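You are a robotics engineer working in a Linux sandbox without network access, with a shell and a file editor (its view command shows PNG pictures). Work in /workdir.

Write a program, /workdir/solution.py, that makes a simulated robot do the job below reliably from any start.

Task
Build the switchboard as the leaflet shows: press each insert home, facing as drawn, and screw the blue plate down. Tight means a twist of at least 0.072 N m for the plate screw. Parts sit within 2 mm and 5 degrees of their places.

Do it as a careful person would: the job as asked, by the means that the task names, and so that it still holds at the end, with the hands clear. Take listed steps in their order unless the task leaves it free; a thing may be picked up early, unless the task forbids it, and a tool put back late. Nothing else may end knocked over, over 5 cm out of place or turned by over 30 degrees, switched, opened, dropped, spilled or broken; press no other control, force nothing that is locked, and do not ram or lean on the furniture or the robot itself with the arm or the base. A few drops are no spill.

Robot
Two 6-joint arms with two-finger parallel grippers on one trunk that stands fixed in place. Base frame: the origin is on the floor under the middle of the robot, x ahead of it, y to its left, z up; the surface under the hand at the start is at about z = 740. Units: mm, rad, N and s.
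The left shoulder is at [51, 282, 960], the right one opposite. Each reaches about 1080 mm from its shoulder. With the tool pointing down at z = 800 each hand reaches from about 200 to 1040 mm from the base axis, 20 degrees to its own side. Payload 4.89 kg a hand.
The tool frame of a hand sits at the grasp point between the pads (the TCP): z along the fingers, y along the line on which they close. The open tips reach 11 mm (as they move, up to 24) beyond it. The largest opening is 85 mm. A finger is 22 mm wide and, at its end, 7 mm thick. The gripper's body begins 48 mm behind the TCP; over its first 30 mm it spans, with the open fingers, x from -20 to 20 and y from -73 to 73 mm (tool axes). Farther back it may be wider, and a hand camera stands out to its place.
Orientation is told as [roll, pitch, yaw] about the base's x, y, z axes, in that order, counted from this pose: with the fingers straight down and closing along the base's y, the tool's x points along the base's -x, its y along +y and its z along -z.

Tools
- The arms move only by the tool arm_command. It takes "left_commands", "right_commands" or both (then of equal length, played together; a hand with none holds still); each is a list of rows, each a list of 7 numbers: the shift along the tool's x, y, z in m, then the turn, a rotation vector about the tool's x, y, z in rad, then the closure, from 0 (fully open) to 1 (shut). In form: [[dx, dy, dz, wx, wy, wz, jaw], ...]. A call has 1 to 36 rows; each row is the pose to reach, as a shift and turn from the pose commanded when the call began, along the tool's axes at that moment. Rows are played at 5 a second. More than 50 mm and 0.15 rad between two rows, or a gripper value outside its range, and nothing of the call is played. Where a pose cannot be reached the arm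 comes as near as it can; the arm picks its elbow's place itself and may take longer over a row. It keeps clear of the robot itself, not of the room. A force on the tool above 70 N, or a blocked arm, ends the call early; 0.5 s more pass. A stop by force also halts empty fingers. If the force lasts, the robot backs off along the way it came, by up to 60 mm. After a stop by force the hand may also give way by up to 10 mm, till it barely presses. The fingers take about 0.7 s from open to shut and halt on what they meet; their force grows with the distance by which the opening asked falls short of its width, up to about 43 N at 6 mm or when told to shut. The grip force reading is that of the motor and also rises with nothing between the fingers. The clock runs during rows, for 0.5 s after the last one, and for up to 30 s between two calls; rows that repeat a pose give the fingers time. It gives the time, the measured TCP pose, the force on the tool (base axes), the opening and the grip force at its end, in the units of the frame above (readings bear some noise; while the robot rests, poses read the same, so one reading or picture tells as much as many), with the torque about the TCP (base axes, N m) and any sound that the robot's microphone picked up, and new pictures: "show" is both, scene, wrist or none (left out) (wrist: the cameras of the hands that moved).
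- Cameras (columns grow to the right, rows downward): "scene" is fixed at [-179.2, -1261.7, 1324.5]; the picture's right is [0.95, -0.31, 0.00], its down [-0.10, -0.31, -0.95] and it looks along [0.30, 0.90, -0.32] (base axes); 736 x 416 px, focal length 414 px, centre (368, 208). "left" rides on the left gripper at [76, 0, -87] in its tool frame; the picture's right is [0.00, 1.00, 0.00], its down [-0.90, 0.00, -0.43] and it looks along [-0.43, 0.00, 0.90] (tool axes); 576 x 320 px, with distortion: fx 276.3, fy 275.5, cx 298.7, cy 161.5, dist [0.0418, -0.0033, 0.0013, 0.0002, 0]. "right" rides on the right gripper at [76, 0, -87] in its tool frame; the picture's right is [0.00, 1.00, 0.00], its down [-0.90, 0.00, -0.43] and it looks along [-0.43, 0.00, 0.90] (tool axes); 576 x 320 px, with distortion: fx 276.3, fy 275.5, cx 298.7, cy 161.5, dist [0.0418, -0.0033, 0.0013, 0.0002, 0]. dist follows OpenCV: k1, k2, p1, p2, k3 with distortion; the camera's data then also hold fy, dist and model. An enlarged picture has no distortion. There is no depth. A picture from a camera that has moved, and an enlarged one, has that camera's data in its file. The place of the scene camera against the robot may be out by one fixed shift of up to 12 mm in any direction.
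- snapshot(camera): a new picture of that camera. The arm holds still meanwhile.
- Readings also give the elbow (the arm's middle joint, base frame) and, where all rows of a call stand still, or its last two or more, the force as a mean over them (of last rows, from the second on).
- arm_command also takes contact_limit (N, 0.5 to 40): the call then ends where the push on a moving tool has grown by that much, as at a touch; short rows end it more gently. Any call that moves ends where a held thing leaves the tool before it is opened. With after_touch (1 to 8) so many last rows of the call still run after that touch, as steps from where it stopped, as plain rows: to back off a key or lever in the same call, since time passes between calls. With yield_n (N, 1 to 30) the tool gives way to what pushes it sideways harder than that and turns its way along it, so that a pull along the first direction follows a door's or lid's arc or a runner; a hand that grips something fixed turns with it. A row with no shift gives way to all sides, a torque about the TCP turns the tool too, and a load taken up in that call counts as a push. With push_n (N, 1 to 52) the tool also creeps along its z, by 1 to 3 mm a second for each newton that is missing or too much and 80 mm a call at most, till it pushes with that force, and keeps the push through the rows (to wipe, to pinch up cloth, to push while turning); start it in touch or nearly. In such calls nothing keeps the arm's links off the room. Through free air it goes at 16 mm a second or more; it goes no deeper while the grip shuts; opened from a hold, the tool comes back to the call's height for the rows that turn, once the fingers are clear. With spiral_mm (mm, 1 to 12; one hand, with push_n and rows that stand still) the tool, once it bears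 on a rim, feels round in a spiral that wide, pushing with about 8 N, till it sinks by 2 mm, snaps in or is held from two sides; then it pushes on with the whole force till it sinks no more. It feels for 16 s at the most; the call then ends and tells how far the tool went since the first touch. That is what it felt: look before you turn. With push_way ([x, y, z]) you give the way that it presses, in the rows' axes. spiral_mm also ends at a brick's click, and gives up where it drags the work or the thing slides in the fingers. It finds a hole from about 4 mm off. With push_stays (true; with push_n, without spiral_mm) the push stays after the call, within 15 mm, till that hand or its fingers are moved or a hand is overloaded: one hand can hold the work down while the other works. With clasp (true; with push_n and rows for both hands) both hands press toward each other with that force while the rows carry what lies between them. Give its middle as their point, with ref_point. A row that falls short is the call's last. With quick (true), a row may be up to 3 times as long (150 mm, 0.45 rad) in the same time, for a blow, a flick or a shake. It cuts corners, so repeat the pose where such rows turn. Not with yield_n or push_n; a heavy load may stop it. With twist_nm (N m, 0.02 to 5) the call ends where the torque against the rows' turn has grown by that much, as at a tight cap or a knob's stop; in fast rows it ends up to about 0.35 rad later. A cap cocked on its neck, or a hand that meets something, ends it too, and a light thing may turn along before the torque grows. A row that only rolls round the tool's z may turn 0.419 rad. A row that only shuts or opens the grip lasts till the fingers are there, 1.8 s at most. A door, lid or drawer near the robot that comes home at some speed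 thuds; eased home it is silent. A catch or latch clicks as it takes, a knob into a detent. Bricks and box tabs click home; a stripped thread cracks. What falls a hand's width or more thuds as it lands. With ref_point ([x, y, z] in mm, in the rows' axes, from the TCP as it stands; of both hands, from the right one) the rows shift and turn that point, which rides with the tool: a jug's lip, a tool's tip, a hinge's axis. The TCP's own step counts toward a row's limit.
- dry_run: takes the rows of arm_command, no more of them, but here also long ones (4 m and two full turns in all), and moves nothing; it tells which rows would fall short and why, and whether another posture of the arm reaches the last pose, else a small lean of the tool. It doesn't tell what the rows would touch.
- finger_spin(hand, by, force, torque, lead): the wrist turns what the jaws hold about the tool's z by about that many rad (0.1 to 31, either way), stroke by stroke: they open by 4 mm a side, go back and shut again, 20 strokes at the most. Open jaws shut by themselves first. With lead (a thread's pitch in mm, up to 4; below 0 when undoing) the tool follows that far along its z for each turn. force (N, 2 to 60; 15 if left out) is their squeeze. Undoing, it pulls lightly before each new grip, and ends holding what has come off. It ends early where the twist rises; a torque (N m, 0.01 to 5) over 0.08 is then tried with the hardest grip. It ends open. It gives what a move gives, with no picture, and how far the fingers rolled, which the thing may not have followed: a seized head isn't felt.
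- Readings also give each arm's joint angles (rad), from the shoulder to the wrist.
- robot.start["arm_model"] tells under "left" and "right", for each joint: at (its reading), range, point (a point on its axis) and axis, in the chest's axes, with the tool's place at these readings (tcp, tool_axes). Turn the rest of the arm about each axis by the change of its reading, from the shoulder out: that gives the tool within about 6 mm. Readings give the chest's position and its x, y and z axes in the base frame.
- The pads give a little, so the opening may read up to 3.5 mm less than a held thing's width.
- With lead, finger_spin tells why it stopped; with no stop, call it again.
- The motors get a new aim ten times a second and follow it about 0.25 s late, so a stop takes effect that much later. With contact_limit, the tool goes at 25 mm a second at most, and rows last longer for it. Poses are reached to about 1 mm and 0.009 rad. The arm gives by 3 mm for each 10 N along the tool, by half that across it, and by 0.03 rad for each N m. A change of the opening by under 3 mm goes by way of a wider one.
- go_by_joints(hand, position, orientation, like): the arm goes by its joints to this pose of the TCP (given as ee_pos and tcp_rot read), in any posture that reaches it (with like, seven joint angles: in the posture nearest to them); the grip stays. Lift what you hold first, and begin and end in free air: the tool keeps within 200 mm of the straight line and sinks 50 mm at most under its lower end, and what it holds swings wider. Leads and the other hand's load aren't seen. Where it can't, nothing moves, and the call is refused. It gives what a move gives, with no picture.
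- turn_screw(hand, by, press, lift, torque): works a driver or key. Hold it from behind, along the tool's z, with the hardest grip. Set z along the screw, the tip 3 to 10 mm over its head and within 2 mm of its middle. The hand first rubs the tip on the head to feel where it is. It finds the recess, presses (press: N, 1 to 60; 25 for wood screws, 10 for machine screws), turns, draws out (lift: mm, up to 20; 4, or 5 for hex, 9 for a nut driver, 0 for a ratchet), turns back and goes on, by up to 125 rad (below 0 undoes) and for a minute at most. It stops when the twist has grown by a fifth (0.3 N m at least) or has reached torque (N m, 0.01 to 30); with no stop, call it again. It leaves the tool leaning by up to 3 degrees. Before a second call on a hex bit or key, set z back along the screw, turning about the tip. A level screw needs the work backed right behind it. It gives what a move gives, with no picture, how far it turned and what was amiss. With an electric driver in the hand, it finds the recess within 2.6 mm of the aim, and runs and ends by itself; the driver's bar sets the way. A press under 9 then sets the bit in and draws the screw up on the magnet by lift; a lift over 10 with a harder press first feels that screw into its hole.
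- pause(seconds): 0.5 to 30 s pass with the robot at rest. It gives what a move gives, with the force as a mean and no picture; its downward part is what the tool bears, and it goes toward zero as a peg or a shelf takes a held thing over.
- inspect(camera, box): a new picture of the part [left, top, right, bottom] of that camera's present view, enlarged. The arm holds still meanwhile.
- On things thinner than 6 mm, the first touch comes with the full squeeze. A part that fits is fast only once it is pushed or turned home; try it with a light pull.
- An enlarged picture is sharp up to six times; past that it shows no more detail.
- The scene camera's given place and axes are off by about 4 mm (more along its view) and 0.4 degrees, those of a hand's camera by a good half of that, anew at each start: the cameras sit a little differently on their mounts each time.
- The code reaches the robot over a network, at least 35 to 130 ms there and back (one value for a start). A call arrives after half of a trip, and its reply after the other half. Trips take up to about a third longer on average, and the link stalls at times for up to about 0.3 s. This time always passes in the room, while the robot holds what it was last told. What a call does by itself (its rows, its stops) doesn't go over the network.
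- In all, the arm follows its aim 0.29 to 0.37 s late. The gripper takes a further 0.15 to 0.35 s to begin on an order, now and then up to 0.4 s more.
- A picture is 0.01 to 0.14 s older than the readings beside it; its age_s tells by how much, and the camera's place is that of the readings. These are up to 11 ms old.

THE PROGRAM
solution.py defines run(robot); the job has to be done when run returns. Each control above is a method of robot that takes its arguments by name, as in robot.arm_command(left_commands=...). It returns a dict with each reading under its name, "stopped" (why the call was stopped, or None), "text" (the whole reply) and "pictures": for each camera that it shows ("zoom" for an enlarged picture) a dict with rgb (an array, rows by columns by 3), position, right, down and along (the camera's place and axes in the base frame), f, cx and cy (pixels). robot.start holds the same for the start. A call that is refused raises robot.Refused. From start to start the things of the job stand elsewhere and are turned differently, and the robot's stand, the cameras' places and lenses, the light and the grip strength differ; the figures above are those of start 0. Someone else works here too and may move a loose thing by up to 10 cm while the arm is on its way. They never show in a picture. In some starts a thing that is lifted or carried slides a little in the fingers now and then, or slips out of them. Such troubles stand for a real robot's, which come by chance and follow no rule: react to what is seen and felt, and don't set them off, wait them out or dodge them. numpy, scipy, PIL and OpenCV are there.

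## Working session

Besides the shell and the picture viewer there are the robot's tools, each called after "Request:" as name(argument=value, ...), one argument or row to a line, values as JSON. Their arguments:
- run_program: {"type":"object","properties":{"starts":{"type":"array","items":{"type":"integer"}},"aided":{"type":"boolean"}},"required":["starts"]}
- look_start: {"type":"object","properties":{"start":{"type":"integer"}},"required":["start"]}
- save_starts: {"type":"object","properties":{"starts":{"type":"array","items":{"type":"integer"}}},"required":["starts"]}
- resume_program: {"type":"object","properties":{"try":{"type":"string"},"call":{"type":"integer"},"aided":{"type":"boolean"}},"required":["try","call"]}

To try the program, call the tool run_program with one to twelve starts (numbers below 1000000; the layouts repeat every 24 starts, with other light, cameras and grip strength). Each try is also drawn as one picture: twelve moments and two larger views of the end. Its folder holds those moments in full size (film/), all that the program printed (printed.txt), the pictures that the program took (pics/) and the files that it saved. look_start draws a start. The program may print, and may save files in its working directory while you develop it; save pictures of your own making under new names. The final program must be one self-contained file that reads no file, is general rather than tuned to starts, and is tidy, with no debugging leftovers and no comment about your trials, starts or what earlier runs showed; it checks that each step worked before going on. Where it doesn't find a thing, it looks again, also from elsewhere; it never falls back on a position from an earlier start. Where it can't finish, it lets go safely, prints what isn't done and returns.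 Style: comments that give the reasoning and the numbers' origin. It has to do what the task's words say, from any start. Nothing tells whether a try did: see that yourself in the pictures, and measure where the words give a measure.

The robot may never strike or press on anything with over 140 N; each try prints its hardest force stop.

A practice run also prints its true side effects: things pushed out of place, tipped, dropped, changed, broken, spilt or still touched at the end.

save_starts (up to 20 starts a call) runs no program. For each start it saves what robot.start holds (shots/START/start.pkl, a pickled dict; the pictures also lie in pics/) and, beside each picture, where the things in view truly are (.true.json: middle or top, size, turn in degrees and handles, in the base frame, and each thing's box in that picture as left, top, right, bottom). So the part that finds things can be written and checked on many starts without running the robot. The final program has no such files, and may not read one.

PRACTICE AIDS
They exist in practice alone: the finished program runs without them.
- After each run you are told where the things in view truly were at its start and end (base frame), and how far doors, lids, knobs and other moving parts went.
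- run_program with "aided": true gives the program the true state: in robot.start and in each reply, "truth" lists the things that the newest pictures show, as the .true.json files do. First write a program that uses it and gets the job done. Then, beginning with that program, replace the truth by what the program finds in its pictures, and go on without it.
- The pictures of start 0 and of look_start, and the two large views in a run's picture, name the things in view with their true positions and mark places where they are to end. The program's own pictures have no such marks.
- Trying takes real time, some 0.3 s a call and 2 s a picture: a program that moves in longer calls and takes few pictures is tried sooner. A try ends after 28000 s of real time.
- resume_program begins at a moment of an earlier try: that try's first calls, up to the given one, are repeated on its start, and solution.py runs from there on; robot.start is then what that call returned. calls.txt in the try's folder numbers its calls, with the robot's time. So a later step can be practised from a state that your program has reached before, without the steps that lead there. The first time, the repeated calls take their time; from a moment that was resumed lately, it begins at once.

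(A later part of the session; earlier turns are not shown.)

```bash
cd /workdir && cat src/42_place.py
```

```text
# ------------------------------------------------------------------- looking and getting about

class Thing:
    """A loose thing.  While its place is not known, pose tells where to look first."""

    def __init__(self, shape, pose, known=True):
        self.shape, self.pose, self.known = shape, pose, known


class Workplace:
    """What is known of the bench, and how the arms get about and look there."""

    SURE, LIKELY, FAINT = 0.65, 0.45, 0.3       # grades; wrong shapes seldom get over 0.4
    HEADROOM = 10.0                             # kept between a travelling hand and all else

    def __init__(self, robot):
        self.arms = Arm(robot, "right"), Arm(robot, "left")
        self.busy = self.arms[0]                # one arm works at a time, the other is parked
        self.bench = Bench()
        self.chance = np.random.default_rng(0)
        self.base = None                        # the base's pose
        self.fitted = []                        # shapes with their seats in the base's frame
        self.loose = []

    def board(self):
        if self.base is None:
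            return []
        return [(BASE, self.base)] + [(shape, self.base @ seat) for shape, seat in self.fitted]

    def scene(self, without=None):
        return self.board() + [(thing.shape, thing.pose) for thing in self.loose
                               if thing.known and thing is not without]

    # ---- getting about

    def skyline(self):
        """The height to keep over, 12 mm wide of things; a stray insert may stand anywhere."""
        heights = np.maximum(self.bench.heights(self.scene()), self.bench.clutter)
        return self.bench.grown(np.maximum(heights, TABLE + REGULATOR.size[2]), 12) + self.HEADROOM

    def sunk(self, points, layer):
        """How far the points lie under a layer of heights, at the most."""
        return float((self.bench.under(layer, points) - points[:, 2]).max())

    def route(self, arm, goal):
        """Goes up, over what is in the way, and down.  Under the skyline it feels its way."""
        skyline, goal = self.skyline(), arm.drawn_in(goal)
        poses, lifts = [arm.pose, *arm.path(arm.pose, goal, 30.0)], []
        for pose in poses:
            points = arm.body(pose, max(arm.opening, arm.asked))
            if arm.load:
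                points = np.vstack([points, carry(pose @ arm.held, arm.load.shape.points)])
            lifts.append(max(0.0, self.sunk(points, skyline)))
        levels = np.array([pose[2, 3] for pose in poses]) + lifts
        levels = np.minimum(np.maximum.accumulate(levels),
                            np.maximum.accumulate(levels[::-1])[::-1])
        poses = [arm.drawn_in(shift(z=level - pose[2, 3]) @ pose)
                 for pose, level in zip(poses, levels)]
        # The arm lags and would cut the first corner, so it waits there for two rows.
        arm.move(*poses[:1] * (2 if lifts[0] else 0), *poses, stride=40.0, rest=2)
        if lifts[-1] > self.HEADROOM / 2:
            arm.creep(goal)
        elif lifts[-1]:
            arm.move(goal)

    def park(self, arm):
        if gap(arm.pose, arm.parked)[0] > 30:
            self.route(arm, arm.parked)

    def travel(self, arm, goal):
        self.park(self.arms[arm is self.arms[0]])
        self.busy = arm
        self.route(arm, goal)

    def nearest(self, point):
        """The arm to look at a point with: the one at work, unless it is a long way for it."""
        return min(self.arms, key=lambda arm: max(norm((point - arm.foot)[:2]), 900)
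                   - 40 * (arm is self.busy))

    # ---- looking

    def views_of(self, arm, point, sights, box=None):
        """Pictures of a point.  A sight is the turn from the arm's bearing, slant and distance.

        A sight that is out of reach or too near to something is swung toward the arm.
        """
        skyline, views, outward = self.skyline(), [], arm.bearing(point)
        if not arm.load:
            arm.asked = 85.0                    # wide open, the fingers leave the middle free
        for angle, slant, distance in sights:
            for swing in np.arange(0, 1, 0.08):
                pose = (shift(*point) @ leaning(swing * heading(outward)) @ shift(*-point)
                        @ arm.aim(point, outward + angle, slant, distance))
                if arm.reaches(pose, 10) and self.sunk(arm.body(pose, 85), skyline) <= 0:
                    self.travel(arm, pose)
                    views.append(arm.look(box, 20))
                    break
        return views

    def overview(self, arm, x, y, distance):
        point = np.array([x, y, TABLE])
        return self.views_of(arm, point, [(-arm.bearing(point), 0.2, distance)])

    def board_shape(self):
        """The base with all that is in it, as one shape."""
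        board = Shape("board", BASE.size)
        for shape, seat in (BASE, np.eye(4)), *self.fitted:
            board.merge(shape, seat[:3, 3])
        return board

    def track_board(self, views, reach=6.0):
        """Each push shifts the board a little, so its pose is taken anew.  Tells if it shows."""
        board, others = self.board_shape(), self.scene()[len(self.board()):]
        pose = sweep(views, board, self.base, reach, reach / 80, others)
        pose, grade = fit(views, board, pose, (3, 3, 0.7, 0, 0, 0.03), others=others)
        if grade > self.LIKELY:
            self.base = pose
        return grade > self.LIKELY

    def find_board(self, arm):
        """Looks for the board from high up, from one place after the other."""
        board = self.board_shape()
        for y, x in itertools.product((-100, -400, 200, -650, 450), (760, 1000, 520)):
            for view in self.overview(arm, x, y, 450):
                places = scan([Evidence(view, [])], board, shift(z=TABLE),
                              np.array([x - 250, y - 350]), np.array([x + 300, y + 350]), 8)
                found = [recognise([view], board, pose, [], 12) for pose, _ in places]
                pose, grade = max(found, key=lambda result: result[1], default=(None, 0))
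                if grade > self.SURE:
                    self.base = pose
                    return
        raise Trouble("the wooden base was not found")

    def measure(self, thing):
        """Looks at a thing from close by; from all round unless it stands upright."""
        shape, pose = thing.shape, thing.pose
        upright = is_level(shape, pose) and tilt_of(pose) < 0.1
        sights = [(angle, 0.35 if upright else 0.5, max(190, 1.1 * shape.size.max()))
                  for angle in ((-0.8, 0.8) if upright else (-2.3, -0.8, 0.8, 2.3))]
        point = middle(shape, pose)
        views = self.views_of(self.nearest(point), point, sights, corners(shape, pose))
        if not views:
            return 0.0
        thing.pose, grade = recognise(views, shape, pose, self.scene(thing), 7)
        return grade * self.is_vacant(thing)

    def is_vacant(self, thing):
        """Whether the thing, less a skin of 3 mm, is clear of the bench and of known things."""
        core = []
        for low, high in thing.shape.boxes():
            if high[2] - low[2] > 1:
                skin = np.minimum(3, (high - low) / 2)
                core += itertools.product(*np.linspace(low + skin, high - skin, 3).T)
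        core = carry(thing.pose, core)
        for shape, pose in self.scene(thing):
            points, boxes = carry(inverse(pose), core)[:, None], shape.boxes()
            if ((points > boxes[:, 0]) & (points < boxes[:, 1])).all(2).any():
                return False
        return core[:, 2].min() > TABLE - 1.5

    def guesses(self, views, shape, point):
        """Poses near a point where the views may show a shape, lying anyhow; the best first."""
        scene, low, high = self.scene(), point[:2] - 150, point[:2] + 150
        evidence = [Evidence(view, scene) for view in views]
        poses = [pose for way in resting(shape)
                 for pose, _ in scan(evidence, shape, shift(z=TABLE) @ way, low, high, 2,
                                     lambda spots: self.bench.under(self.bench.open, spots))]
        # It may also lean on other things or lie on the board, where something odd shows.
        spots = grid_of(low, high, 3.0, TABLE)
        spots[..., 2] = self.bench.under(self.bench.grown(self.bench.heights(scene), 4), spots)
        odd, free = np.array([item.read(item.odd, spots + UP * shape.size.min() / 2)
                              for item in evidence]).transpose(1, 0, 2, 3)
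        spots = spots[((odd * free).sum(0) > 0.5 * free.sum(0) + 0.1)
                      & (self.bench.under(self.bench.bare, spots) > 0)]
        if len(spots):
            poses += breed(evidence, shape, spots, self.chance)
        found = [recognise(views, shape, pose, scene, 4) for pose in poses]
        found = [(pose, grade) for pose, grade in found
                 if grade > self.FAINT and self.is_vacant(Thing(shape, pose))]
        if not found:
            return []
        gain = gains(evidence, shape, np.array([pose for pose, _ in found]))
        # Edges and colours count alike; a level pose is likelier than a tilted one.
        worth = [grade + 0.7 * share + 0.1 * is_level(shape, pose)
                 for (pose, grade), share in zip(found, gain / abs(gain).max())]
        return [found[k][0] for k in np.argsort(worth)[::-1] if gain[k] > 0]

    def seek(self, thing):
        """Looks for a thing where it was last, then farther and farther round."""
        shape, last = thing.shape, middle(thing.shape, thing.pose) * [1, 1, 0] + TABLE * UP
        points = grid_of(last[:2] - 880, last[:2] + 880, 220, TABLE).reshape(-1, 3)
        near_bare = self.bench.grown(self.bench.bare * (self.bench.clutter <= TABLE), 80)
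        points = [point for point in points if self.bench.under(near_bare, point)]
        for point in [last] + sorted(points, key=lambda point: norm(point - last))[:20]:
            first = self.chance.uniform(-0.5, 0.5)
            views = self.views_of(self.nearest(point), point + 15 * UP,
                                  [(first + angle, 0.35, 290) for angle in (-1.9, 0, 1.9)])
            if not views:
                continue
            self.track_board(views)
            best, tried = (self.LIKELY, None), []
            for pose in self.guesses(views, shape, point):
                if len(tried) < 3 and best[0] < self.SURE and all(
                        gap(pose, other)[0] > 4 for other in tried):
                    tried.append(pose)
                    guess = Thing(shape, pose)
                    best = max(best, (self.measure(guess), guess.pose), key=lambda pair: pair[0])
            if best[1] is not None:
                thing.pose, thing.known = best[1], True
                return
        raise Trouble("it was not found on the bench")

    # ---- the first look round

    def calibrate(self, arm):
        """Five views of the base tell where the camera sits, and where this arm has the base."""
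        sights = (0, 0.1, 240), (0, 0.55, 200), (1.5, 0.3, 270), (2.6, 0.15, 230), (-1.5, 0.3, 270)
        for _ in range(3):
            views = self.views_of(arm, carry(self.base, [0, 0, RIM]), sights,
                                  corners(BASE, self.base))
            if len(views) > 2:
                pose, grade = recognise(views, BASE, arm.calibrate(views, self.base), [], 1)
                if grade > self.SURE:
                    if arm is self.arms[0]:
                        self.base = on_table(*pose[:2, 3], yaw_of(pose))
                    arm.agree(pose[:3, 3], self.base[:3, 3])
                    return
            arm.fix = np.eye(4)
            self.find_board(arm)
        raise Trouble(f"the {arm.side} camera got no good views of the base")

    def survey(self):
        """Finds the board, maps the bench round it, and finds the loose things."""
        self.find_board(self.arms[0])
        views = []
        # A view from 400 mm holds 300 by 500 mm sharply enough; eight of them overlap well.
        for arm, rows in zip(self.arms, ((-20, -270), (230, 480))):
            self.calibrate(arm)
            for x, y in (-110, rows[0]), (170, rows[0]), (170, rows[1]), (-110, rows[1]):
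                views += self.overview(arm, *self.base[:2, 3] + (x, y), 400)
        wanted = collections.Counter([PLATE, DRIVER] + [shape for shape, _ in INSERTS] + [SCREW] * 4)
        low, high = self.base[:2, 3] - (300, 620), self.base[:2, 3] + (400, 620)
        for kinds in [shape for shape in wanted if shape is not SCREW], [SCREW]:
            evidence = [Evidence(view, self.scene()) for view in views]
            allowed = self.bench.open & (self.bench.grown(self.bench.heights(self.scene()), 10)
                                         <= TABLE)
            guesses = []
            for shape in kinds:
                for pose, likeness in scan(evidence, shape, shift(z=TABLE) @ resting(shape)[0],
                                           low, high, 2 * wanted[shape] + 4,
                                           lambda spots: self.bench.under(allowed, spots)):
                    pose, grade = recognise(views, shape, pose, self.scene(), 4)
                    guesses.append((grade + likeness, grade, Thing(shape, pose)))
            guesses.sort(key=lambda guess: -guess[0])
            # What is plain from afar is taken at once.  The rest, and screws and screwdriver, whose
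            # tips are a few pixels wide from there, get a close look once the map tells the way.
            for close in False, True:
                for _, grade, thing in guesses:
                    if wanted[thing.shape] and self.is_vacant(thing) and thing not in self.loose:
                        if (self.measure(thing) > self.LIKELY if close and grade > self.FAINT
                                else grade > self.SURE and not is_round(thing.shape)):
                            self.loose.append(thing)
                            wanted[thing.shape] -= 1
                self.learn(views)
        self.loose += [Thing(shape, self.base, False) for shape in wanted.elements()]

    def learn(self, views):
        scene = self.scene()
        self.bench.learn([Evidence(view, scene) for view in views], scene)
```

```bash
cd /workdir && cat src/45_plan.py
```

```text
# ------------------------------------------------------------------------------------- grasps

Grasp = collections.namedtuple("Grasp", "tool width toll")     # tool: in the thing's own frame
Plan = collections.namedtuple("Plan", "cost arm grasp seat thing pose skew spot",
                              defaults=[None] * 7)

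PAD = 11.0                                      # half a finger's width
SLANT = 0.72                                    # between the fingers and the screwdriver
COLLAR = 112.0                                  # from its tip to where they hold it
PLAY = 8.0                                      # the fingers come in this much wider than a thing
# Width between the pads and height of the finger tips on a thing that is put in place.  The
# tips then stay 2.5 mm over the base's rim, the fuse base and the plate; on a screw they reach
# 2.5 mm under its head, from where it cannot be squeezed out.
GRIPS = collections.defaultdict(lambda: (WIDE, RIM - FLOOR + 2.5), {
    BRIDGE: (31.8, CAP - FUSE_FLOOR + 3.5), PLATE: (RIB, SHEET + 2.5), SCREW: (9.0, SHANK - 2.5)})


def grasp_at(frame, lean, side, width, depth=0.0, aside=0.0, toll=0.0):
    """A grasp that closes along the frame's y and leans about it, the tips depth past its origin."""
    return Grasp(frame @ turn(y=lean) @ shift(x=aside) @ turn(z=side) @ DOWN
                 @ shift(z=depth - tip_depth(width)), width, toll)


@functools.lru_cache(None)
def final_grasps(shape):
    """Grasps that fit in the board.  Leaning gives 4 mm more reach for each degree."""
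    if shape is DRIVER:
        # From behind it cannot be taken off the bench, nor would an upright hand reach the far
        # holes.  Held aslant at its collar, it has its tip in the camera's view; the pads'
        # corners stay 3 mm over the bench.
        return [grasp_at(shift(z=COLLAR), SLANT, math.pi, 26.0, 3.0)]
    width, low = GRIPS[shape]
    grasps = []
    for lean, side in itertools.product(np.arange(-3, 4) / 10, (0, math.pi)):
        # A screw's flat head is taken near the lower corner of a leaning pad.
        aside = np.clip(-40 * lean, -8, 8) if shape is SCREW else 0.0
        frame = shift(x=aside, z=low + PAD * abs(math.sin(lean)))
        grasps.append(grasp_at(frame, lean, side, width))
    return grasps


@functools.lru_cache(None)
def other_grasps(shape):
    """Grasps from any side, to fetch a thing nearer or to stand it up."""
    if shape is PLATE:
        return []
    if shape is DRIVER:                         # from above, at its centre of gravity
        return [grasp_at(shift(z=150), lean, side, 33.0, 7.0)
                for lean in (1.2, 1.5, 1.8) for side in (0, math.pi)]
    if shape is SCREW:                          # a lying head, by the pad's corner at the bench
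        return [grasp_at(shift(z=SHANK + 1.75), lean, side, 9.0, 2.5, math.copysign(9.5, lean))
                for lean in (-0.6, -0.45, 0.45, 0.6) for side in (0, math.pi)]
    grasps = []
    for across, lean in itertools.product((np.eye(4), turn(z=math.pi / 2), turn(x=math.pi / 2)),
                                          np.arange(36) * math.pi / 18):
        length, width, height = shape.size @ abs(across[:3, :3])
        skin = 0.5 / max(abs(math.sin(lean)) / length, abs(math.cos(lean)) / height)
        grasps += [grasp_at(shift(z=shape.size[2] / 2) @ across, lean, side, width, depth,
                            toll=0.03 * (5 - depth))
                   for side in (0, math.pi) for depth in (5, 0, 7 - skin)]
    return grasps


def guises(shape, pose):
    """The poses that cannot be told from this one."""
    if shape is DRIVER:                         # its grasps come from its x, so that is to be up
        return [pose @ turn(z=math.atan2(pose[2, 1], pose[2, 0]))]
    count = 24 if shape is SCREW else shape.facings
    return [pose @ turn(z=2 * math.pi * k / count) for k in range(count)]


def askew(shape, pose, angle):
    """The pose turned about the upright through the thing's middle."""
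    return nudged(pose, np.array([0, 0, 0, 0, 0, angle]), np.eye(3), middle(shape, pose))


def facings(shape, seat, grasp):
    """The ways in which a thing that is held so may sit in its seat."""
    if shape is not SCREW:
        return guises(shape, seat)
    # The nearest insert's corner is 13.7 and 9.7 mm from a hole.  Upright fingers clear it when
    # they close across that line; leaning ones when they point outward.
    outward = math.atan2(math.copysign(9.7, seat[1, 3]), math.copysign(13.7, seat[0, 3]))
    seats = []
    for pose in guises(shape, shift(*seat[:3, 3]) @ turn(z=outward)):
        tool = pose @ grasp.tool
        lean = lean_of(tool)
        if (lean @ heading(outward) > 0 if norm(lean) > 0.01
                else abs(tool[:2, 1] @ heading(outward)) < 0.3):
            seats.append(pose)
    return seats


class Planner(Workplace):
    """Chooses arm and grasp.  Costs are such that setting a thing down on the way counts 2."""

    RELAY = 2.0
    SKEW = 12.0                                 # for each rad that the fingers come in askew
    UPRIGHTING = 7.0                            # a relay with the hand leaning far, both ways

    def hazards(self, thing=None):
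        """Layers of heights, with the cost of each mm that the hand would sink into them."""
        layers = [(0.1, self.bench.clutter)]    # only guessed
        if thing:
            heights = self.bench.heights(self.scene(thing))
            layers += [(3.0, heights), (0.03, self.bench.grown(heights, 4))]
        return layers

    def strain(self, arm, tool, grasp, hazards):
        """The cost of having the hand at a pose."""
        lean = norm(lean_of(tool))
        if lean > 1.0 or abs(tool[2, 1]) > 0.6 or not arm.reaches(tool):
            return math.inf
        spare, _, roll, _ = arm.posture(shift(z=50) @ tool)
        points = arm.body(tool, grasp.width + PLAY)
        return (2 * lean + 3 * abs(tool[2, 1]) + 0.1 * abs(roll) + 0.2 * max(0, 4 - spare)
                + sum(rate * max(0, self.sunk(points, layer)) for rate, layer in hazards))

    def endings(self, shape, seats):
        """For each arm and final grasp, the cheapest seat."""
        hazards, plans = self.hazards(), []
        for arm, grasp in itertools.product(self.arms, final_grasps(shape)):
            options = [Plan(self.strain(arm, self.base @ pose @ grasp.tool, grasp, hazards),
                            arm, grasp, pose)
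                       for seat in seats for pose in facings(shape, seat, grasp)]
            plans.append(min(options, key=lambda plan: plan.cost))
        plans.sort(key=lambda plan: plan.cost + 0.15 * (plan.arm is not self.busy))
        return plans

    def spots_for(self, thing, finisher):
        """Free places for a thing with their costs: near, roomy and in the finisher's reach."""
        radius = norm(corners(thing.shape, resting(thing.shape)[0]).max(0)[:2])
        spots, room = self.bench.free_spots(self.scene(thing), radius + 10)

        def distance(point):
            return np.linalg.norm((spots - point)[:, :2], axis=1)

        costs = (0.001 * (distance(thing.pose[:3, 3]) + distance(self.base[:3, 3]))
                 + 0.02 * np.maximum(distance(finisher.foot) - 870, 0)
                 + 0.02 * np.maximum(radius + 45 - room, 0))
        return [(costs[k], spots[k]) for k in np.argsort(costs)]

    def resting_place(self, arm, shape, grasp, spots, hazards, ending=None):
        """The cheapest pose in which the hand can leave a thing on the bench, and its cost.

        Only the screwdriver has to lie a certain way for the grasp of its ending.
        """
        ways = [(self.UPRIGHTING * round(1 - way[2, 2]), way @ turn(z=half))
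                for way in resting(shape) for half in (0, math.pi)[:1 + (abs(way[2, 2]) < 0.5)]]
        spots = [(cost, spot) for cost, spot in spots if norm((spot - arm.foot)[:2]) < 940][:8]
        best = math.inf, None
        for toll, way in ways:
            tool = way @ grasp.tool
            for (cost, spot), yaw in itertools.product(spots, np.arange(12) * math.pi / 6):
                if cost + toll + 2 * norm(lean_of(tool)) < best[0] and tool[2, 2] < -0.5:
                    place = shift(*spot) @ turn(z=yaw)
                    total = cost + toll + self.strain(arm, place @ tool, grasp, hazards)
                    if shape is DRIVER and ending:
                        total += self.strain(ending.arm, guises(shape, place @ way)[0]
                                             @ ending.grasp.tool, ending.grasp, hazards)
                    best = min(best, (total, place @ way), key=lambda pair: pair[0])
        return best

    def plan(self, shape, endings, whim):
        """The cheapest next move for a thing of that shape: to a seat, or to a better place.

        whim varies the costs, so that a move that has failed is not simply repeated.  At the
        edge of their reach the fingers come in askew, and turn the thing as they close.
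        """
        if not endings or endings[0].cost == math.inf:
            raise Trouble("no arm reaches its place")
        best = Plan(math.inf)
        things = {thing: self.hazards(thing) for thing in self.loose if thing.shape is shape}

        def picks(thing, arm, grasp, skew):
            toll = (grasp.toll + 0.3 * (arm is not self.busy) + self.SKEW * skew
                    + whim * self.chance.random())
            return min((Plan(toll + self.strain(arm, askew(shape, pose, angle) @ grasp.tool, grasp,
                                                things[thing]),
                             arm, grasp, None, thing, pose, angle)
                        for pose in guises(shape, thing.pose) for angle in {skew, -skew}),
                       key=lambda plan: plan.cost)

        skews = 0.0, 0.15, 0.3, 0.45
        for skew, thing, ending in itertools.product(skews, things, endings):
            if self.SKEW * skew + ending.cost < best.cost:
                plan = picks(thing, ending.arm, ending.grasp, skew)
                if plan.cost + ending.cost < best.cost:
                    best = plan._replace(cost=plan.cost + ending.cost, seat=ending.seat)
        rest = self.RELAY + endings[0].cost
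        for skew, thing in itertools.product(skews, things):
            if self.SKEW * skew + rest >= best.cost:
                break
            spots = self.spots_for(thing, endings[0].arm)
            for plan in sorted((picks(thing, arm, grasp, skew) for arm in self.arms
                                for grasp in final_grasps(shape) + other_grasps(shape)),
                               key=lambda plan: plan.cost):
                if plan.cost + rest < best.cost:
                    cost, spot = self.resting_place(plan.arm, shape, plan.grasp, spots,
                                                    things[thing], endings[0])
                    if plan.cost + rest + cost < best.cost:
                        best = plan._replace(cost=plan.cost + rest + cost, spot=spot)
        if not best.arm:
            raise Trouble("no arm can get at it")
        return best
```

```bash
cd /workdir && cat src/50_job.py
```

```text
# ------------------------------------------------------------------------------------ the job

SEATED = RIM + SHEET - SHANK                    # the height of a screw's tip when it is down
STARTED = 4.8                                   # it stands this much higher as its thread takes
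QUARTER = 0.2                                   # an M5 screw sinks so far in a quarter turn
RECESS = 3.2                                    # the screwdriver's tip sinks so far into a head
DOWN_LEVEL = HEAD - RECESS                      # its height over the plate in a head that is down
SWEEP = 0.88                                    # to each side: a quarter turn, and the tip's play
PRESS = 6.0                                     # keeps the tip in the recess
TWIST = 0.14                                    # N m: the 0.072 asked, and room for the noise
OVERHEAD = 130.0                                # the screwdriver is turned up and down this high


class Job(Planner):
    """The steps of the leaflet."""

    TRIES = 12                                  # for each part; a relay uses one up, too

    def __init__(self, robot):
        super().__init__(robot)
        self.tight = 0                          # the count of screws that are
        self.home = None                        # where the screwdriver was first taken

    # ---- taking and leaving

    def pick(self, plan):
        """Takes a thing.  It may have been moved, so it is looked at all the way down."""
        arm, thing, grasp = plan.arm, plan.thing, plan.grasp
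        shape, others, thing.pose = thing.shape, self.scene(thing), plan.pose
        arm.asked = opening = grasp.width + PLAY + 40 * abs(plan.skew)

        def goal(back=0.0):
            return askew(shape, thing.pose, plan.skew) @ grasp.tool @ shift(z=-back)

        self.travel(arm, goal(75))
        pose, grade = recognise([arm.look(corners(shape, thing.pose), 15)], shape, thing.pose,
                                others, 8)
        if grade > self.LIKELY:
            thing.pose = pose
        elif self.measure(thing) < self.LIKELY:
            thing.known = False
            raise Trouble("it is not where it was seen")
        distance, angle = gap(thing.pose, plan.pose)
        if distance > 10 or angle > 0.3:
            raise Trouble("it lies otherwise than it seemed from afar")
        arm.asked = opening
        self.travel(arm, goal(45))

        thing.known = False                     # from here on, a failure leaves its place in doubt
        if shape is DRIVER and self.home is None:
            self.home = guises(shape, thing.pose)[0]
        arm.creep(goal(1))
        arm.servo(goal(), 0.6, 0.02)
        if self.follow(arm, thing, others) < self.FAINT:
            raise Trouble("it is not between the fingers")
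        arm.servo(goal(), 1.0, 0.04)
        arm.grip(0)
        if not grasp.width - 4.5 < arm.opening < grasp.width + 3:
            closed = arm.opening
            arm.grip(max(closed, grasp.width) + PLAY)
            raise Trouble(f"the fingers closed to {closed:.0f} mm, not {grasp.width:.0f}")
        # Closing has lined it up with the pads; the picture tells the rest.
        off = inverse(goal()) @ arm.pose
        thing.pose = arm.pose @ shift(-off[0, 3], 0, -off[2, 3]) @ inverse(grasp.tool)
        self.follow(arm, thing, others, (0.5, 0.5, 0.05, 0, 0, 0.02 * (shape is not SCREW)))
        arm.load, arm.width = thing, grasp.width
        arm.hold(thing.pose)
        if not self.comes_up(arm):
            arm.release(PLAY)
            raise Trouble("it does not come up")

    def follow(self, arm, thing, others, freedom=None):
        """Fits a thing at the fingers anew.  Gives the grade."""
        view = arm.look(corners(thing.shape, thing.pose))
        pose, grade = fit([view], thing.shape, thing.pose,
                          freedom or leeway(thing.shape, thing.pose), others=others)
        if grade > self.FAINT:
            thing.pose = pose
        return grade

    def comes_up(self, arm):
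        """A light pull: 4 N is more than any loose part weighs, and less than the board."""
        arm.play(arm.path(arm.pose, shift(z=12) @ arm.pose, 4.0), contact_limit=4.0)
        return not arm.stopped

    def check_hold(self, arm):
        """A carried thing may have slid down between the pads, or swung about their axis."""
        shape, pose = arm.load.shape, arm.load.pose
        view = arm.look(corners(shape, pose), 10)
        across = np.cross(arm.pose[:3, 1], UP)
        axes = np.array([across, np.cross(UP, across), UP]).T

        def fitted(*freedom):
            return max((fit([view], shape, shift(z=-drop) @ pose, freedom, (3, 1.5, 0.6),
                            self.scene(), axes) for drop in (0, 4)), key=lambda result: result[1])

        if shape is PLATE:
            seen, grade = fitted(1, 1, 3, 0.02, 0.05, 0.02)
        else:
            # One view tells a small thing's tilt only to 0.1 rad and its slide to 1.5 mm, so a
            # tilt has to fit clearly better, and a lesser slide is not believed.
            seen, grade = fitted(0.05, 0.05, 3, 0, 0, 0)
            swung, better = fitted(0.05, 0.3, 3, 0, 0.1, 0)
            if better > grade + 0.15 and gap(swung, pose)[1] > 0.1:
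                seen, grade = swung, better
            elif gap(seen, pose)[0] < 1.5:
                return
        if grade > self.LIKELY:
            arm.hold(seen)
            if gap(seen, pose)[1] > 0.2:
                raise Trouble("it has swung in the fingers")

    def bear(self, arm, force, **options):
        """Goes down till the push is borne and the hand sinks no more."""
        for _ in range(5):
            height = arm.pose[2, 3]
            arm.push(force, 10, **options)
            if arm.force[2] > force / 2 and height - arm.pose[2, 3] < 1:
                return
        raise Trouble("nothing bears it")

    def set_down(self, arm, pose):
        thing = arm.load
        if thing.shape is DRIVER:
            arm.rise(max(TABLE + OVERHEAD - corners(DRIVER, thing.pose)[:, 2].min(), 0))
            self.travel(arm, shift(z=OVERHEAD) @ pose @ inverse(arm.held))
        self.travel(arm, shift(z=55) @ pose @ inverse(arm.held))
        (self.check_driver if thing.shape is DRIVER else self.check_hold)(arm)
        arm.creep(shift(z=4) @ pose @ inverse(arm.held))
        arm.servo(shift(z=3) @ pose @ inverse(arm.held), 2, 0.05)
        self.bear(arm, 3)
        arm.release(PLAY)
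        arm.move(arm.pose @ shift(z=-30), stride=6.0)
        thing.pose, thing.known = shift(*(thing.pose - pose)[:2, 3]) @ pose, True

    def recover(self):
        """Leaves what is held on a free place, or at its home, and gets the hand clear."""
        arm = self.busy
        for _ in range(3):
            try:
                if arm.load:
                    grasp = Grasp(inverse(arm.held), arm.width, 0.0)
                    spot = self.resting_place(arm, arm.load.shape, grasp,
                                              self.spots_for(arm.load, arm),
                                              self.hazards(arm.load))[1]
                    if arm.load.shape is DRIVER and self.homing(arm, grasp).cost < math.inf:
                        spot = self.homing(arm, grasp).seat
                    if spot is None:
                        break
                    self.set_down(arm, spot)
                arm.rise(40)
                return
            except Trouble as trouble:
                print(f"While getting clear: {trouble}")
        if arm.load:                            # no free place could be had: where it is, then
            arm.push(3, 36)
            arm.release(PLAY)
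        arm.rise(40)

    # ---- putting in place

    def over(self, arm, seat, height):
        """The tool's pose that has the load that high over its seat."""
        return shift(z=height) @ self.base @ seat @ inverse(arm.held)

    def height_over(self, arm, seat):
        return arm.pose[2, 3] - self.over(arm, seat, 0)[2, 3]

    def sight_board(self, arm):
        """Takes the board's pose from where the hand is.  Gives the view, or None if the board
        was not close to where it had been."""
        view = arm.look()
        if self.track_board([view]):
            return view
        if not self.track_board([view], 25):
            self.find_board(arm)
        return None

    def bring(self, arm, seat, height):
        """Carries the load over its seat, and looks at both from there.  Gives the view."""
        for _ in range(3):
            self.travel(arm, self.over(arm, seat, height))
            self.check_hold(arm)
            view = self.sight_board(arm)
            if view:
                return view
        raise Trouble("the board does not show under the hand")

    def snaps(self, arm, seat):
        """Presses the load home.  Its catch takes about 10 N and is heard; failing that, a light
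        pull tells.  Giving way sideways lets the bay's walls centre it; where it stands on top
        of them, 10 mm up, it feels round for the bay."""
        for attempt, force in enumerate((12, 12, 20)):
            if attempt and self.height_over(arm, seat) > 6:
                arm.push(12, 6, spiral_mm=3)
            else:
                arm.push(force, 12, yield_n=2)
            if "snap" in arm.text:
                return True
        arm.ease()
        return not self.comes_up(arm)

    def press_in(self, arm, seat):
        for _ in range(3):
            # From 50 mm it clears all that is in the base; from 14 mm its foot is 3 mm over the
            # bay's walls.
            first = self.bring(arm, seat, 50)
            arm.move(self.over(arm, seat, 45))
            arm.creep(self.over(arm, seat, 18))
            self.track_board([first, arm.look()], 2)
            arm.move(self.over(arm, seat, 14), stride=3.0)
            arm.servo(self.over(arm, seat, 14), 0.5, 0.008)
            if self.snaps(arm, seat):
                arm.release(6)
                return
            arm.rise(30)
        raise Trouble("it does not snap in")

    def lay_plate(self, arm, seat):
        """Its windows have 0.9 mm of play round the inserts, which stand up to 22 mm over it."""
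        for _ in range(4):
            first = self.bring(arm, seat, 45)
            arm.move(self.over(arm, seat, 35))
            arm.creep(self.over(arm, seat, 25))
            self.track_board([first, arm.look()], 2)
            arm.servo(self.over(arm, seat, 24), 0.4, 0.004, 8)
            arm.play(arm.path(arm.pose, self.over(arm, seat, 13), 4.0), contact_limit=3.0)
            if not arm.stopped:
                arm.servo(self.over(arm, seat, 13), 0.4, 0.004, 8)
            self.bear(arm, 6, yield_n=1)
            if self.height_over(arm, seat) > 6:
                arm.push(6, 6, spiral_mm=3)
            if self.height_over(arm, seat) < 3:
                arm.release(3.5)                # the inserts leave the fingers no more room
                return
            arm.rise(30)
        raise Trouble("it does not go down over the inserts")

    def start_screw(self, arm, seat):
        """Its tip goes 11.7 mm into the hole before the thread takes."""
        for _ in range(3):
            self.bring(arm, seat, SHANK + 30)
            arm.move(self.over(arm, seat, SHANK + 24))
            arm.creep(self.over(arm, seat, SHANK + 3))
            arm.servo(self.over(arm, seat, SHANK + 2), 0.3, 0.05, 10)
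            self.bear(arm, 3, yield_n=1)
            for _ in range(2):                  # on the plate's rim, then on the base's
                if self.height_over(arm, seat) > STARTED + 4:
                    arm.push(4, 6, spiral_mm=3)
            if abs(self.height_over(arm, seat) - STARTED) <= 4:
                arm.release(4)
                return
            arm.rise(30)
        raise Trouble("it does not find its hole")

    def use(self, shape, endings, work):
        """Takes a thing of that shape and does the work with it; after a failure, anew."""
        failures = 0
        for _ in range(self.TRIES):
            for thing in self.loose:
                if thing.shape is shape and not thing.known:
                    self.seek(thing)
            try:
                plan = self.plan(shape, endings(), 0.3 * max(0, failures - 1))
                self.pick(plan)
                if plan.seat is not None:
                    work(plan.arm, plan.seat)
                    return plan
                self.set_down(plan.arm, plan.spot)
            except Trouble as trouble:
                print(f"The {shape.name}: {trouble}; trying again.")
                failures += 1
                self.recover()
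        raise Trouble(f"the work with the {shape.name} failed again and again")

    def install(self, shape, seats):
        """Gets a thing of that shape into one of the seats.  Gives the seat."""
        plan = self.use(shape, lambda: self.endings(shape, seats),
                        {PLATE: self.lay_plate, SCREW: self.start_screw}.get(shape, self.press_in))
        self.loose.remove(plan.thing)
        self.fitted.append((shape, shift(z=STARTED * (shape is SCREW)) @ plan.seat))
        plan.arm.rise(30)
        return plan.seat

    # ---- the screwdriver

    def upright(self, arm, spot, height, swing=0.0):
        """The screwdriver's pose with its tip that high over a spot of the plate.  The hand is on
        the arm's side of it, swung round it by that angle."""
        point = carry(self.base, [*spot, RIM + SHEET + height])
        return shift(*point) @ turn(z=arm.bearing(point) + math.pi + swing)

    def poised(self, arm, *where):
        return self.upright(arm, *where) @ inverse(arm.held)

    def tip_height(self, arm):
        return arm.load.pose[2, 3] - self.base[2, 3] - RIM - SHEET

    def check_driver(self, arm):
        """It may have slid down between the pads, or swung about their axis."""
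        pose, view = arm.load.pose, arm.look(corners(DRIVER, arm.load.pose))
        starts = [nudged(pose, np.array([0, 0, -drop, 0, swing, 0]), pose[:3, :3],
                         middle(DRIVER, pose)) for drop in (0, 5) for swing in (0, -0.07, 0.07)]
        seen, grade = max((fit([view], DRIVER, start, (1, 0.3, 3, 0.02, 0.05, 0), (3, 1.5, 0.6),
                               self.scene(), pose[:3, :3], strictly) for start in starts),
                          key=lambda result: result[1])
        if grade > self.FAINT:
            arm.hold(seen)
        return grade > self.FAINT

    def sight_tip(self, arm):
        """Fits the tip, and the corner of the board under it, in one enlarged picture.  Tells
        whether the tip was within 3 mm of its place; a slide would look just like a swing."""
        pose = arm.load.pose
        view = arm.look(pose[None, :3, 3], 28)
        seen, grade = fit([view], DRIVER, pose, (0.1, 0.1, 0.01, 0.02, 0.05, 0), (2.5, 1.2, 0.5),
                          self.scene(), pose[:3, :3], lambda marks, outline: marks)
        if grade < self.LIKELY:
            return False
        arm.hold(seen)
        view.blinds.append((DRIVER, seen))
        base, grade = fit([view], self.board_shape(), self.base, (1, 1, 0.01, 0, 0, 0.002))
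        if grade > self.LIKELY:
            self.base = base
        return gap(seen, pose)[0] < 3

    def lower_tip(self, arm, by):
        """A picture tells only the line on which the tip lies.  Takes it to be that much lower on
        this line: the screwdriver has slid along its axis and swung about its middle."""
        pose = arm.load.pose
        line, axis = (pose - arm.pose @ arm.mount @ arm.fix)[:3, 3], pose[:3, 2]
        way = -by * line / line[2]
        change = np.append(way @ axis * axis, np.cross(way, axis) / (DRIVER.size[2] / 2))
        arm.hold(nudged(pose, change, np.eye(3), middle(DRIVER, pose)))

    def find_tip(self, arm, hole):
        """Touches the plate beside a screw, which tells how far the tip stands out."""
        spot = hole[0] - math.copysign(15, hole[0]), hole[1]
        for _ in range(3):
            self.travel(arm, self.poised(arm, spot, 45))
            if not self.check_driver(arm):
                raise Trouble("it does not show in the fingers as it was taken")
            if self.sight_board(arm):
                break
        arm.move(self.poised(arm, spot, 40))
        arm.creep(self.poised(arm, spot, 12))
        arm.play(arm.path(arm.pose, self.poised(arm, spot, -8), 1.5), contact_limit=2.0)
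        if not arm.stopped:
            raise Trouble("its tip does not meet the plate")
        self.lower_tip(arm, self.tip_height(arm))
        self.sight_tip(arm)
        # 7 mm on, the pads climb the handle's cone; 0.15 rad on, the tip leaves the picture.
        slide, swing = gap(arm.held, inverse(final_grasps(DRIVER)[0].tool))
        if swing > 0.15 or slide > math.hypot(7, COLLAR * swing):
            raise Trouble("it has shifted too far in the fingers")

    def wind_back(self, arm, hole, height):
        """Lifts the tip to that height, and only then swings to where a stroke starts.  Under the
        push the hand has given 0.45 mm for each newton."""
        height += 0.45 * max(arm.force[2], 0)
        lift, pose = height - self.tip_height(arm), arm.load.pose
        start = wrap(yaw_of(pose) - arm.bearing(pose[:3, 3]) - math.pi)
        swings = np.linspace(start, SWEEP, math.ceil(abs(SWEEP - start) / arm.SWING) + 1)
        arm.play([shift(z=share * lift) @ arm.pose for share in (0.5, 1, 1, 1)]
                 + [self.poised(arm, hole, height, swing) for swing in (*swings, SWEEP)])

    def stroke(self, arm, hole):
        """Turns a screw on by a quarter turn, swinging the hand round the screwdriver.  Tells
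        whether the screw bore the twist."""
        arm.servo(self.poised(arm, hole, self.tip_height(arm), SWEEP), 0.6, 0.05, 3)
        arm.push(PRESS, 6)
        if self.tip_height(arm) < -1:
            return False
        # Each push swings the screwdriver in the pads a little, so the hand draws it back.
        pose = arm.load.pose
        back = np.clip(0.5 + 40 * (norm(lean_of(inverse(arm.held))) - SLANT), -1.5, 2.0)
        tip = shift(*pose[:3, 3]) @ turn(z=yaw_of(pose))
        arm.press(PRESS, [tip @ turn(z=-2 * SWEEP * share) @ shift(x=back * share) @ inverse(tip)
                          @ arm.pose for share in np.arange(1, 14) / 13], twist_nm=TWIST)
        return "torque" in arm.stopped

    def tighten(self, arm, index):
        """Runs a screw down, till it has borne the twist in two strokes running.

        The height of the tip tells that it is in the recess.  Where it is far off what the
        strokes so far should give, the tip is found anew.
        """
        hole, since, stops = self.fitted[index][1][:2, 3], 0, 0
        for _ in range(60):                     # it takes 25 strokes
            if not since:
                self.find_tip(arm, hole)
                level = STARTED + DOWN_LEVEL
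            self.wind_back(arm, hole, level + RECESS + 3.5)
            if not self.sight_tip(arm):
                since = 0
                continue
            stopped = self.stroke(arm, hole)
            height = self.tip_height(arm)
            level = max(level - QUARTER, DOWN_LEVEL) if since else height
            if abs(height - level) > 1.2 or not 0.3 < level < STARTED + DOWN_LEVEL + 1:
                since = stops = 0
                continue
            self.lower_tip(arm, (height - level) / 2)
            self.fitted[index] = SCREW, shift(*hole, SEATED + max(level - DOWN_LEVEL, 0))
            stops = (stops + 1) * stopped
            since = (since + 1) % 10 or stopped
            if stops > 1:
                arm.move(shift(z=15) @ arm.pose, stride=4.0)
                if level > DOWN_LEVEL + 2:
                    raise Trouble(f"a screw binds {level - DOWN_LEVEL:.1f} mm over the plate")
                return
        raise Trouble("a screw does not come tight")

    def drivers(self):
        """The arms that can swing the screwdriver round the next screw, as endings."""
        grasp, hazards = final_grasps(DRIVER)[0], self.hazards()
        plans = [Plan(max(self.strain(arm, self.upright(arm, HOLES[self.tight], height, swing)
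                                      @ grasp.tool, grasp, hazards)
                          for height in (0, 15) for swing in (-SWEEP, 0, SWEEP)),
                      arm, grasp, np.eye(4)) for arm in self.arms]
        return sorted((plan for plan in plans if plan.cost < math.inf), key=lambda plan: plan.cost)

    def drive(self, arm, _):
        """The strokes work the screwdriver along the pads, so each screw gets a fresh grip."""
        arm.rise(OVERHEAD)
        self.tighten(arm, self.tight - len(HOLES))
        self.tight += 1
        self.recover()

    def homing(self, arm, grasp):
        """The cheapest way to lay the screwdriver where it was first taken, as an ending.  At
        the edge of reach it may lie 20 mm and 0.4 rad off."""
        hazards, plans = self.hazards(), []
        for way in np.zeros(2), *(20 * heading(k * math.pi / 4) for k in range(8)):
            for angle in np.arange(-4, 5) / 10:
                pose = shift(*way) @ askew(DRIVER, self.home, angle)
                cost = (self.strain(arm, pose @ grasp.tool, grasp, hazards) + 0.1 * norm(way)
                        + self.SKEW * abs(angle))
                plans.append(Plan(cost, arm, grasp, pose))
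        return min(plans, key=lambda plan: plan.cost)

    def put_back(self):
        """Fetches the screwdriver home if it had to be left elsewhere."""
        thing = next(thing for thing in self.loose if thing.shape is DRIVER)
        if (not thing.known or norm(middle(DRIVER, thing.pose) - middle(DRIVER, self.home)) > 30
                or thing.pose[:3, 2] @ self.home[:3, 2] < math.cos(0.45)):
            self.use(DRIVER, lambda: sorted(
                (self.homing(arm, grasp) for arm in self.arms for grasp in other_grasps(DRIVER)),
                key=lambda plan: plan.cost), self.set_down)

    # ---- the whole

    def faults(self):
        """Looks at the board from three sides.  Gives the parts that do not show in their seats."""
        centre = carry(self.base, [0, 0, RIM])
        views = self.views_of(self.nearest(centre), centre,
                              [(angle, 0.35, 250) for angle in (-1.5, 0, 1.5)],
                              corners(BASE, self.base))
        self.track_board(views)
        parts, faults = self.board(), []
        for index, (shape, pose) in enumerate(parts[1:]):
            seen, grade = fit(views, shape, pose, (1, 1, 3, 0, 0, 0.03), (4, 2, 1),
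                              parts[:index + 1] + parts[index + 2:])
            if shape is not SCREW and (grade < self.FAINT or gap(seen, pose)[0] > 2.5):
                faults.append(index)
        return faults

    def build(self):
        self.survey()
        for shape, seat in INSERTS:
            self.install(shape, [seat])
        for index in self.faults():
            print(f"The {self.fitted[index][0].name} does not show as home.")
        self.install(PLATE, [shift(z=RIM)])
        # The plate has more play than the screws, so all four are started before any is tightened.
        free = [shift(x, y, SEATED) for x, y in HOLES]
        while free:
            used = self.install(SCREW, free)
            free = [seat for seat in free if gap(seat, used)[0] > 1]
        self.fitted[-len(HOLES):] = [(SCREW, shift(*hole, SEATED + STARTED)) for hole in HOLES]
        while self.tight < len(HOLES):
            self.use(DRIVER, self.drivers, self.drive)
        self.put_back()
        for index in self.faults():
            print(f"Not done: the {self.fitted[index][0].name} does not show as home.")


def run(robot):
    job = Job(robot)
    try:
        job.build()
    except Trouble as trouble:
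        left = [thing.shape.name for thing in job.loose] if job.loose or job.fitted else ["all"]
        print(f"Stopped: {trouble}.  Not put in: {', '.join(left) or 'nothing'}.  "
              f"Screws tight: {job.tight} of 4.")
    try:
        job.recover()
        for arm in job.arms:
            job.park(arm)
    except Trouble as trouble:
        print(f"The hands are not parked: {trouble}.")
```

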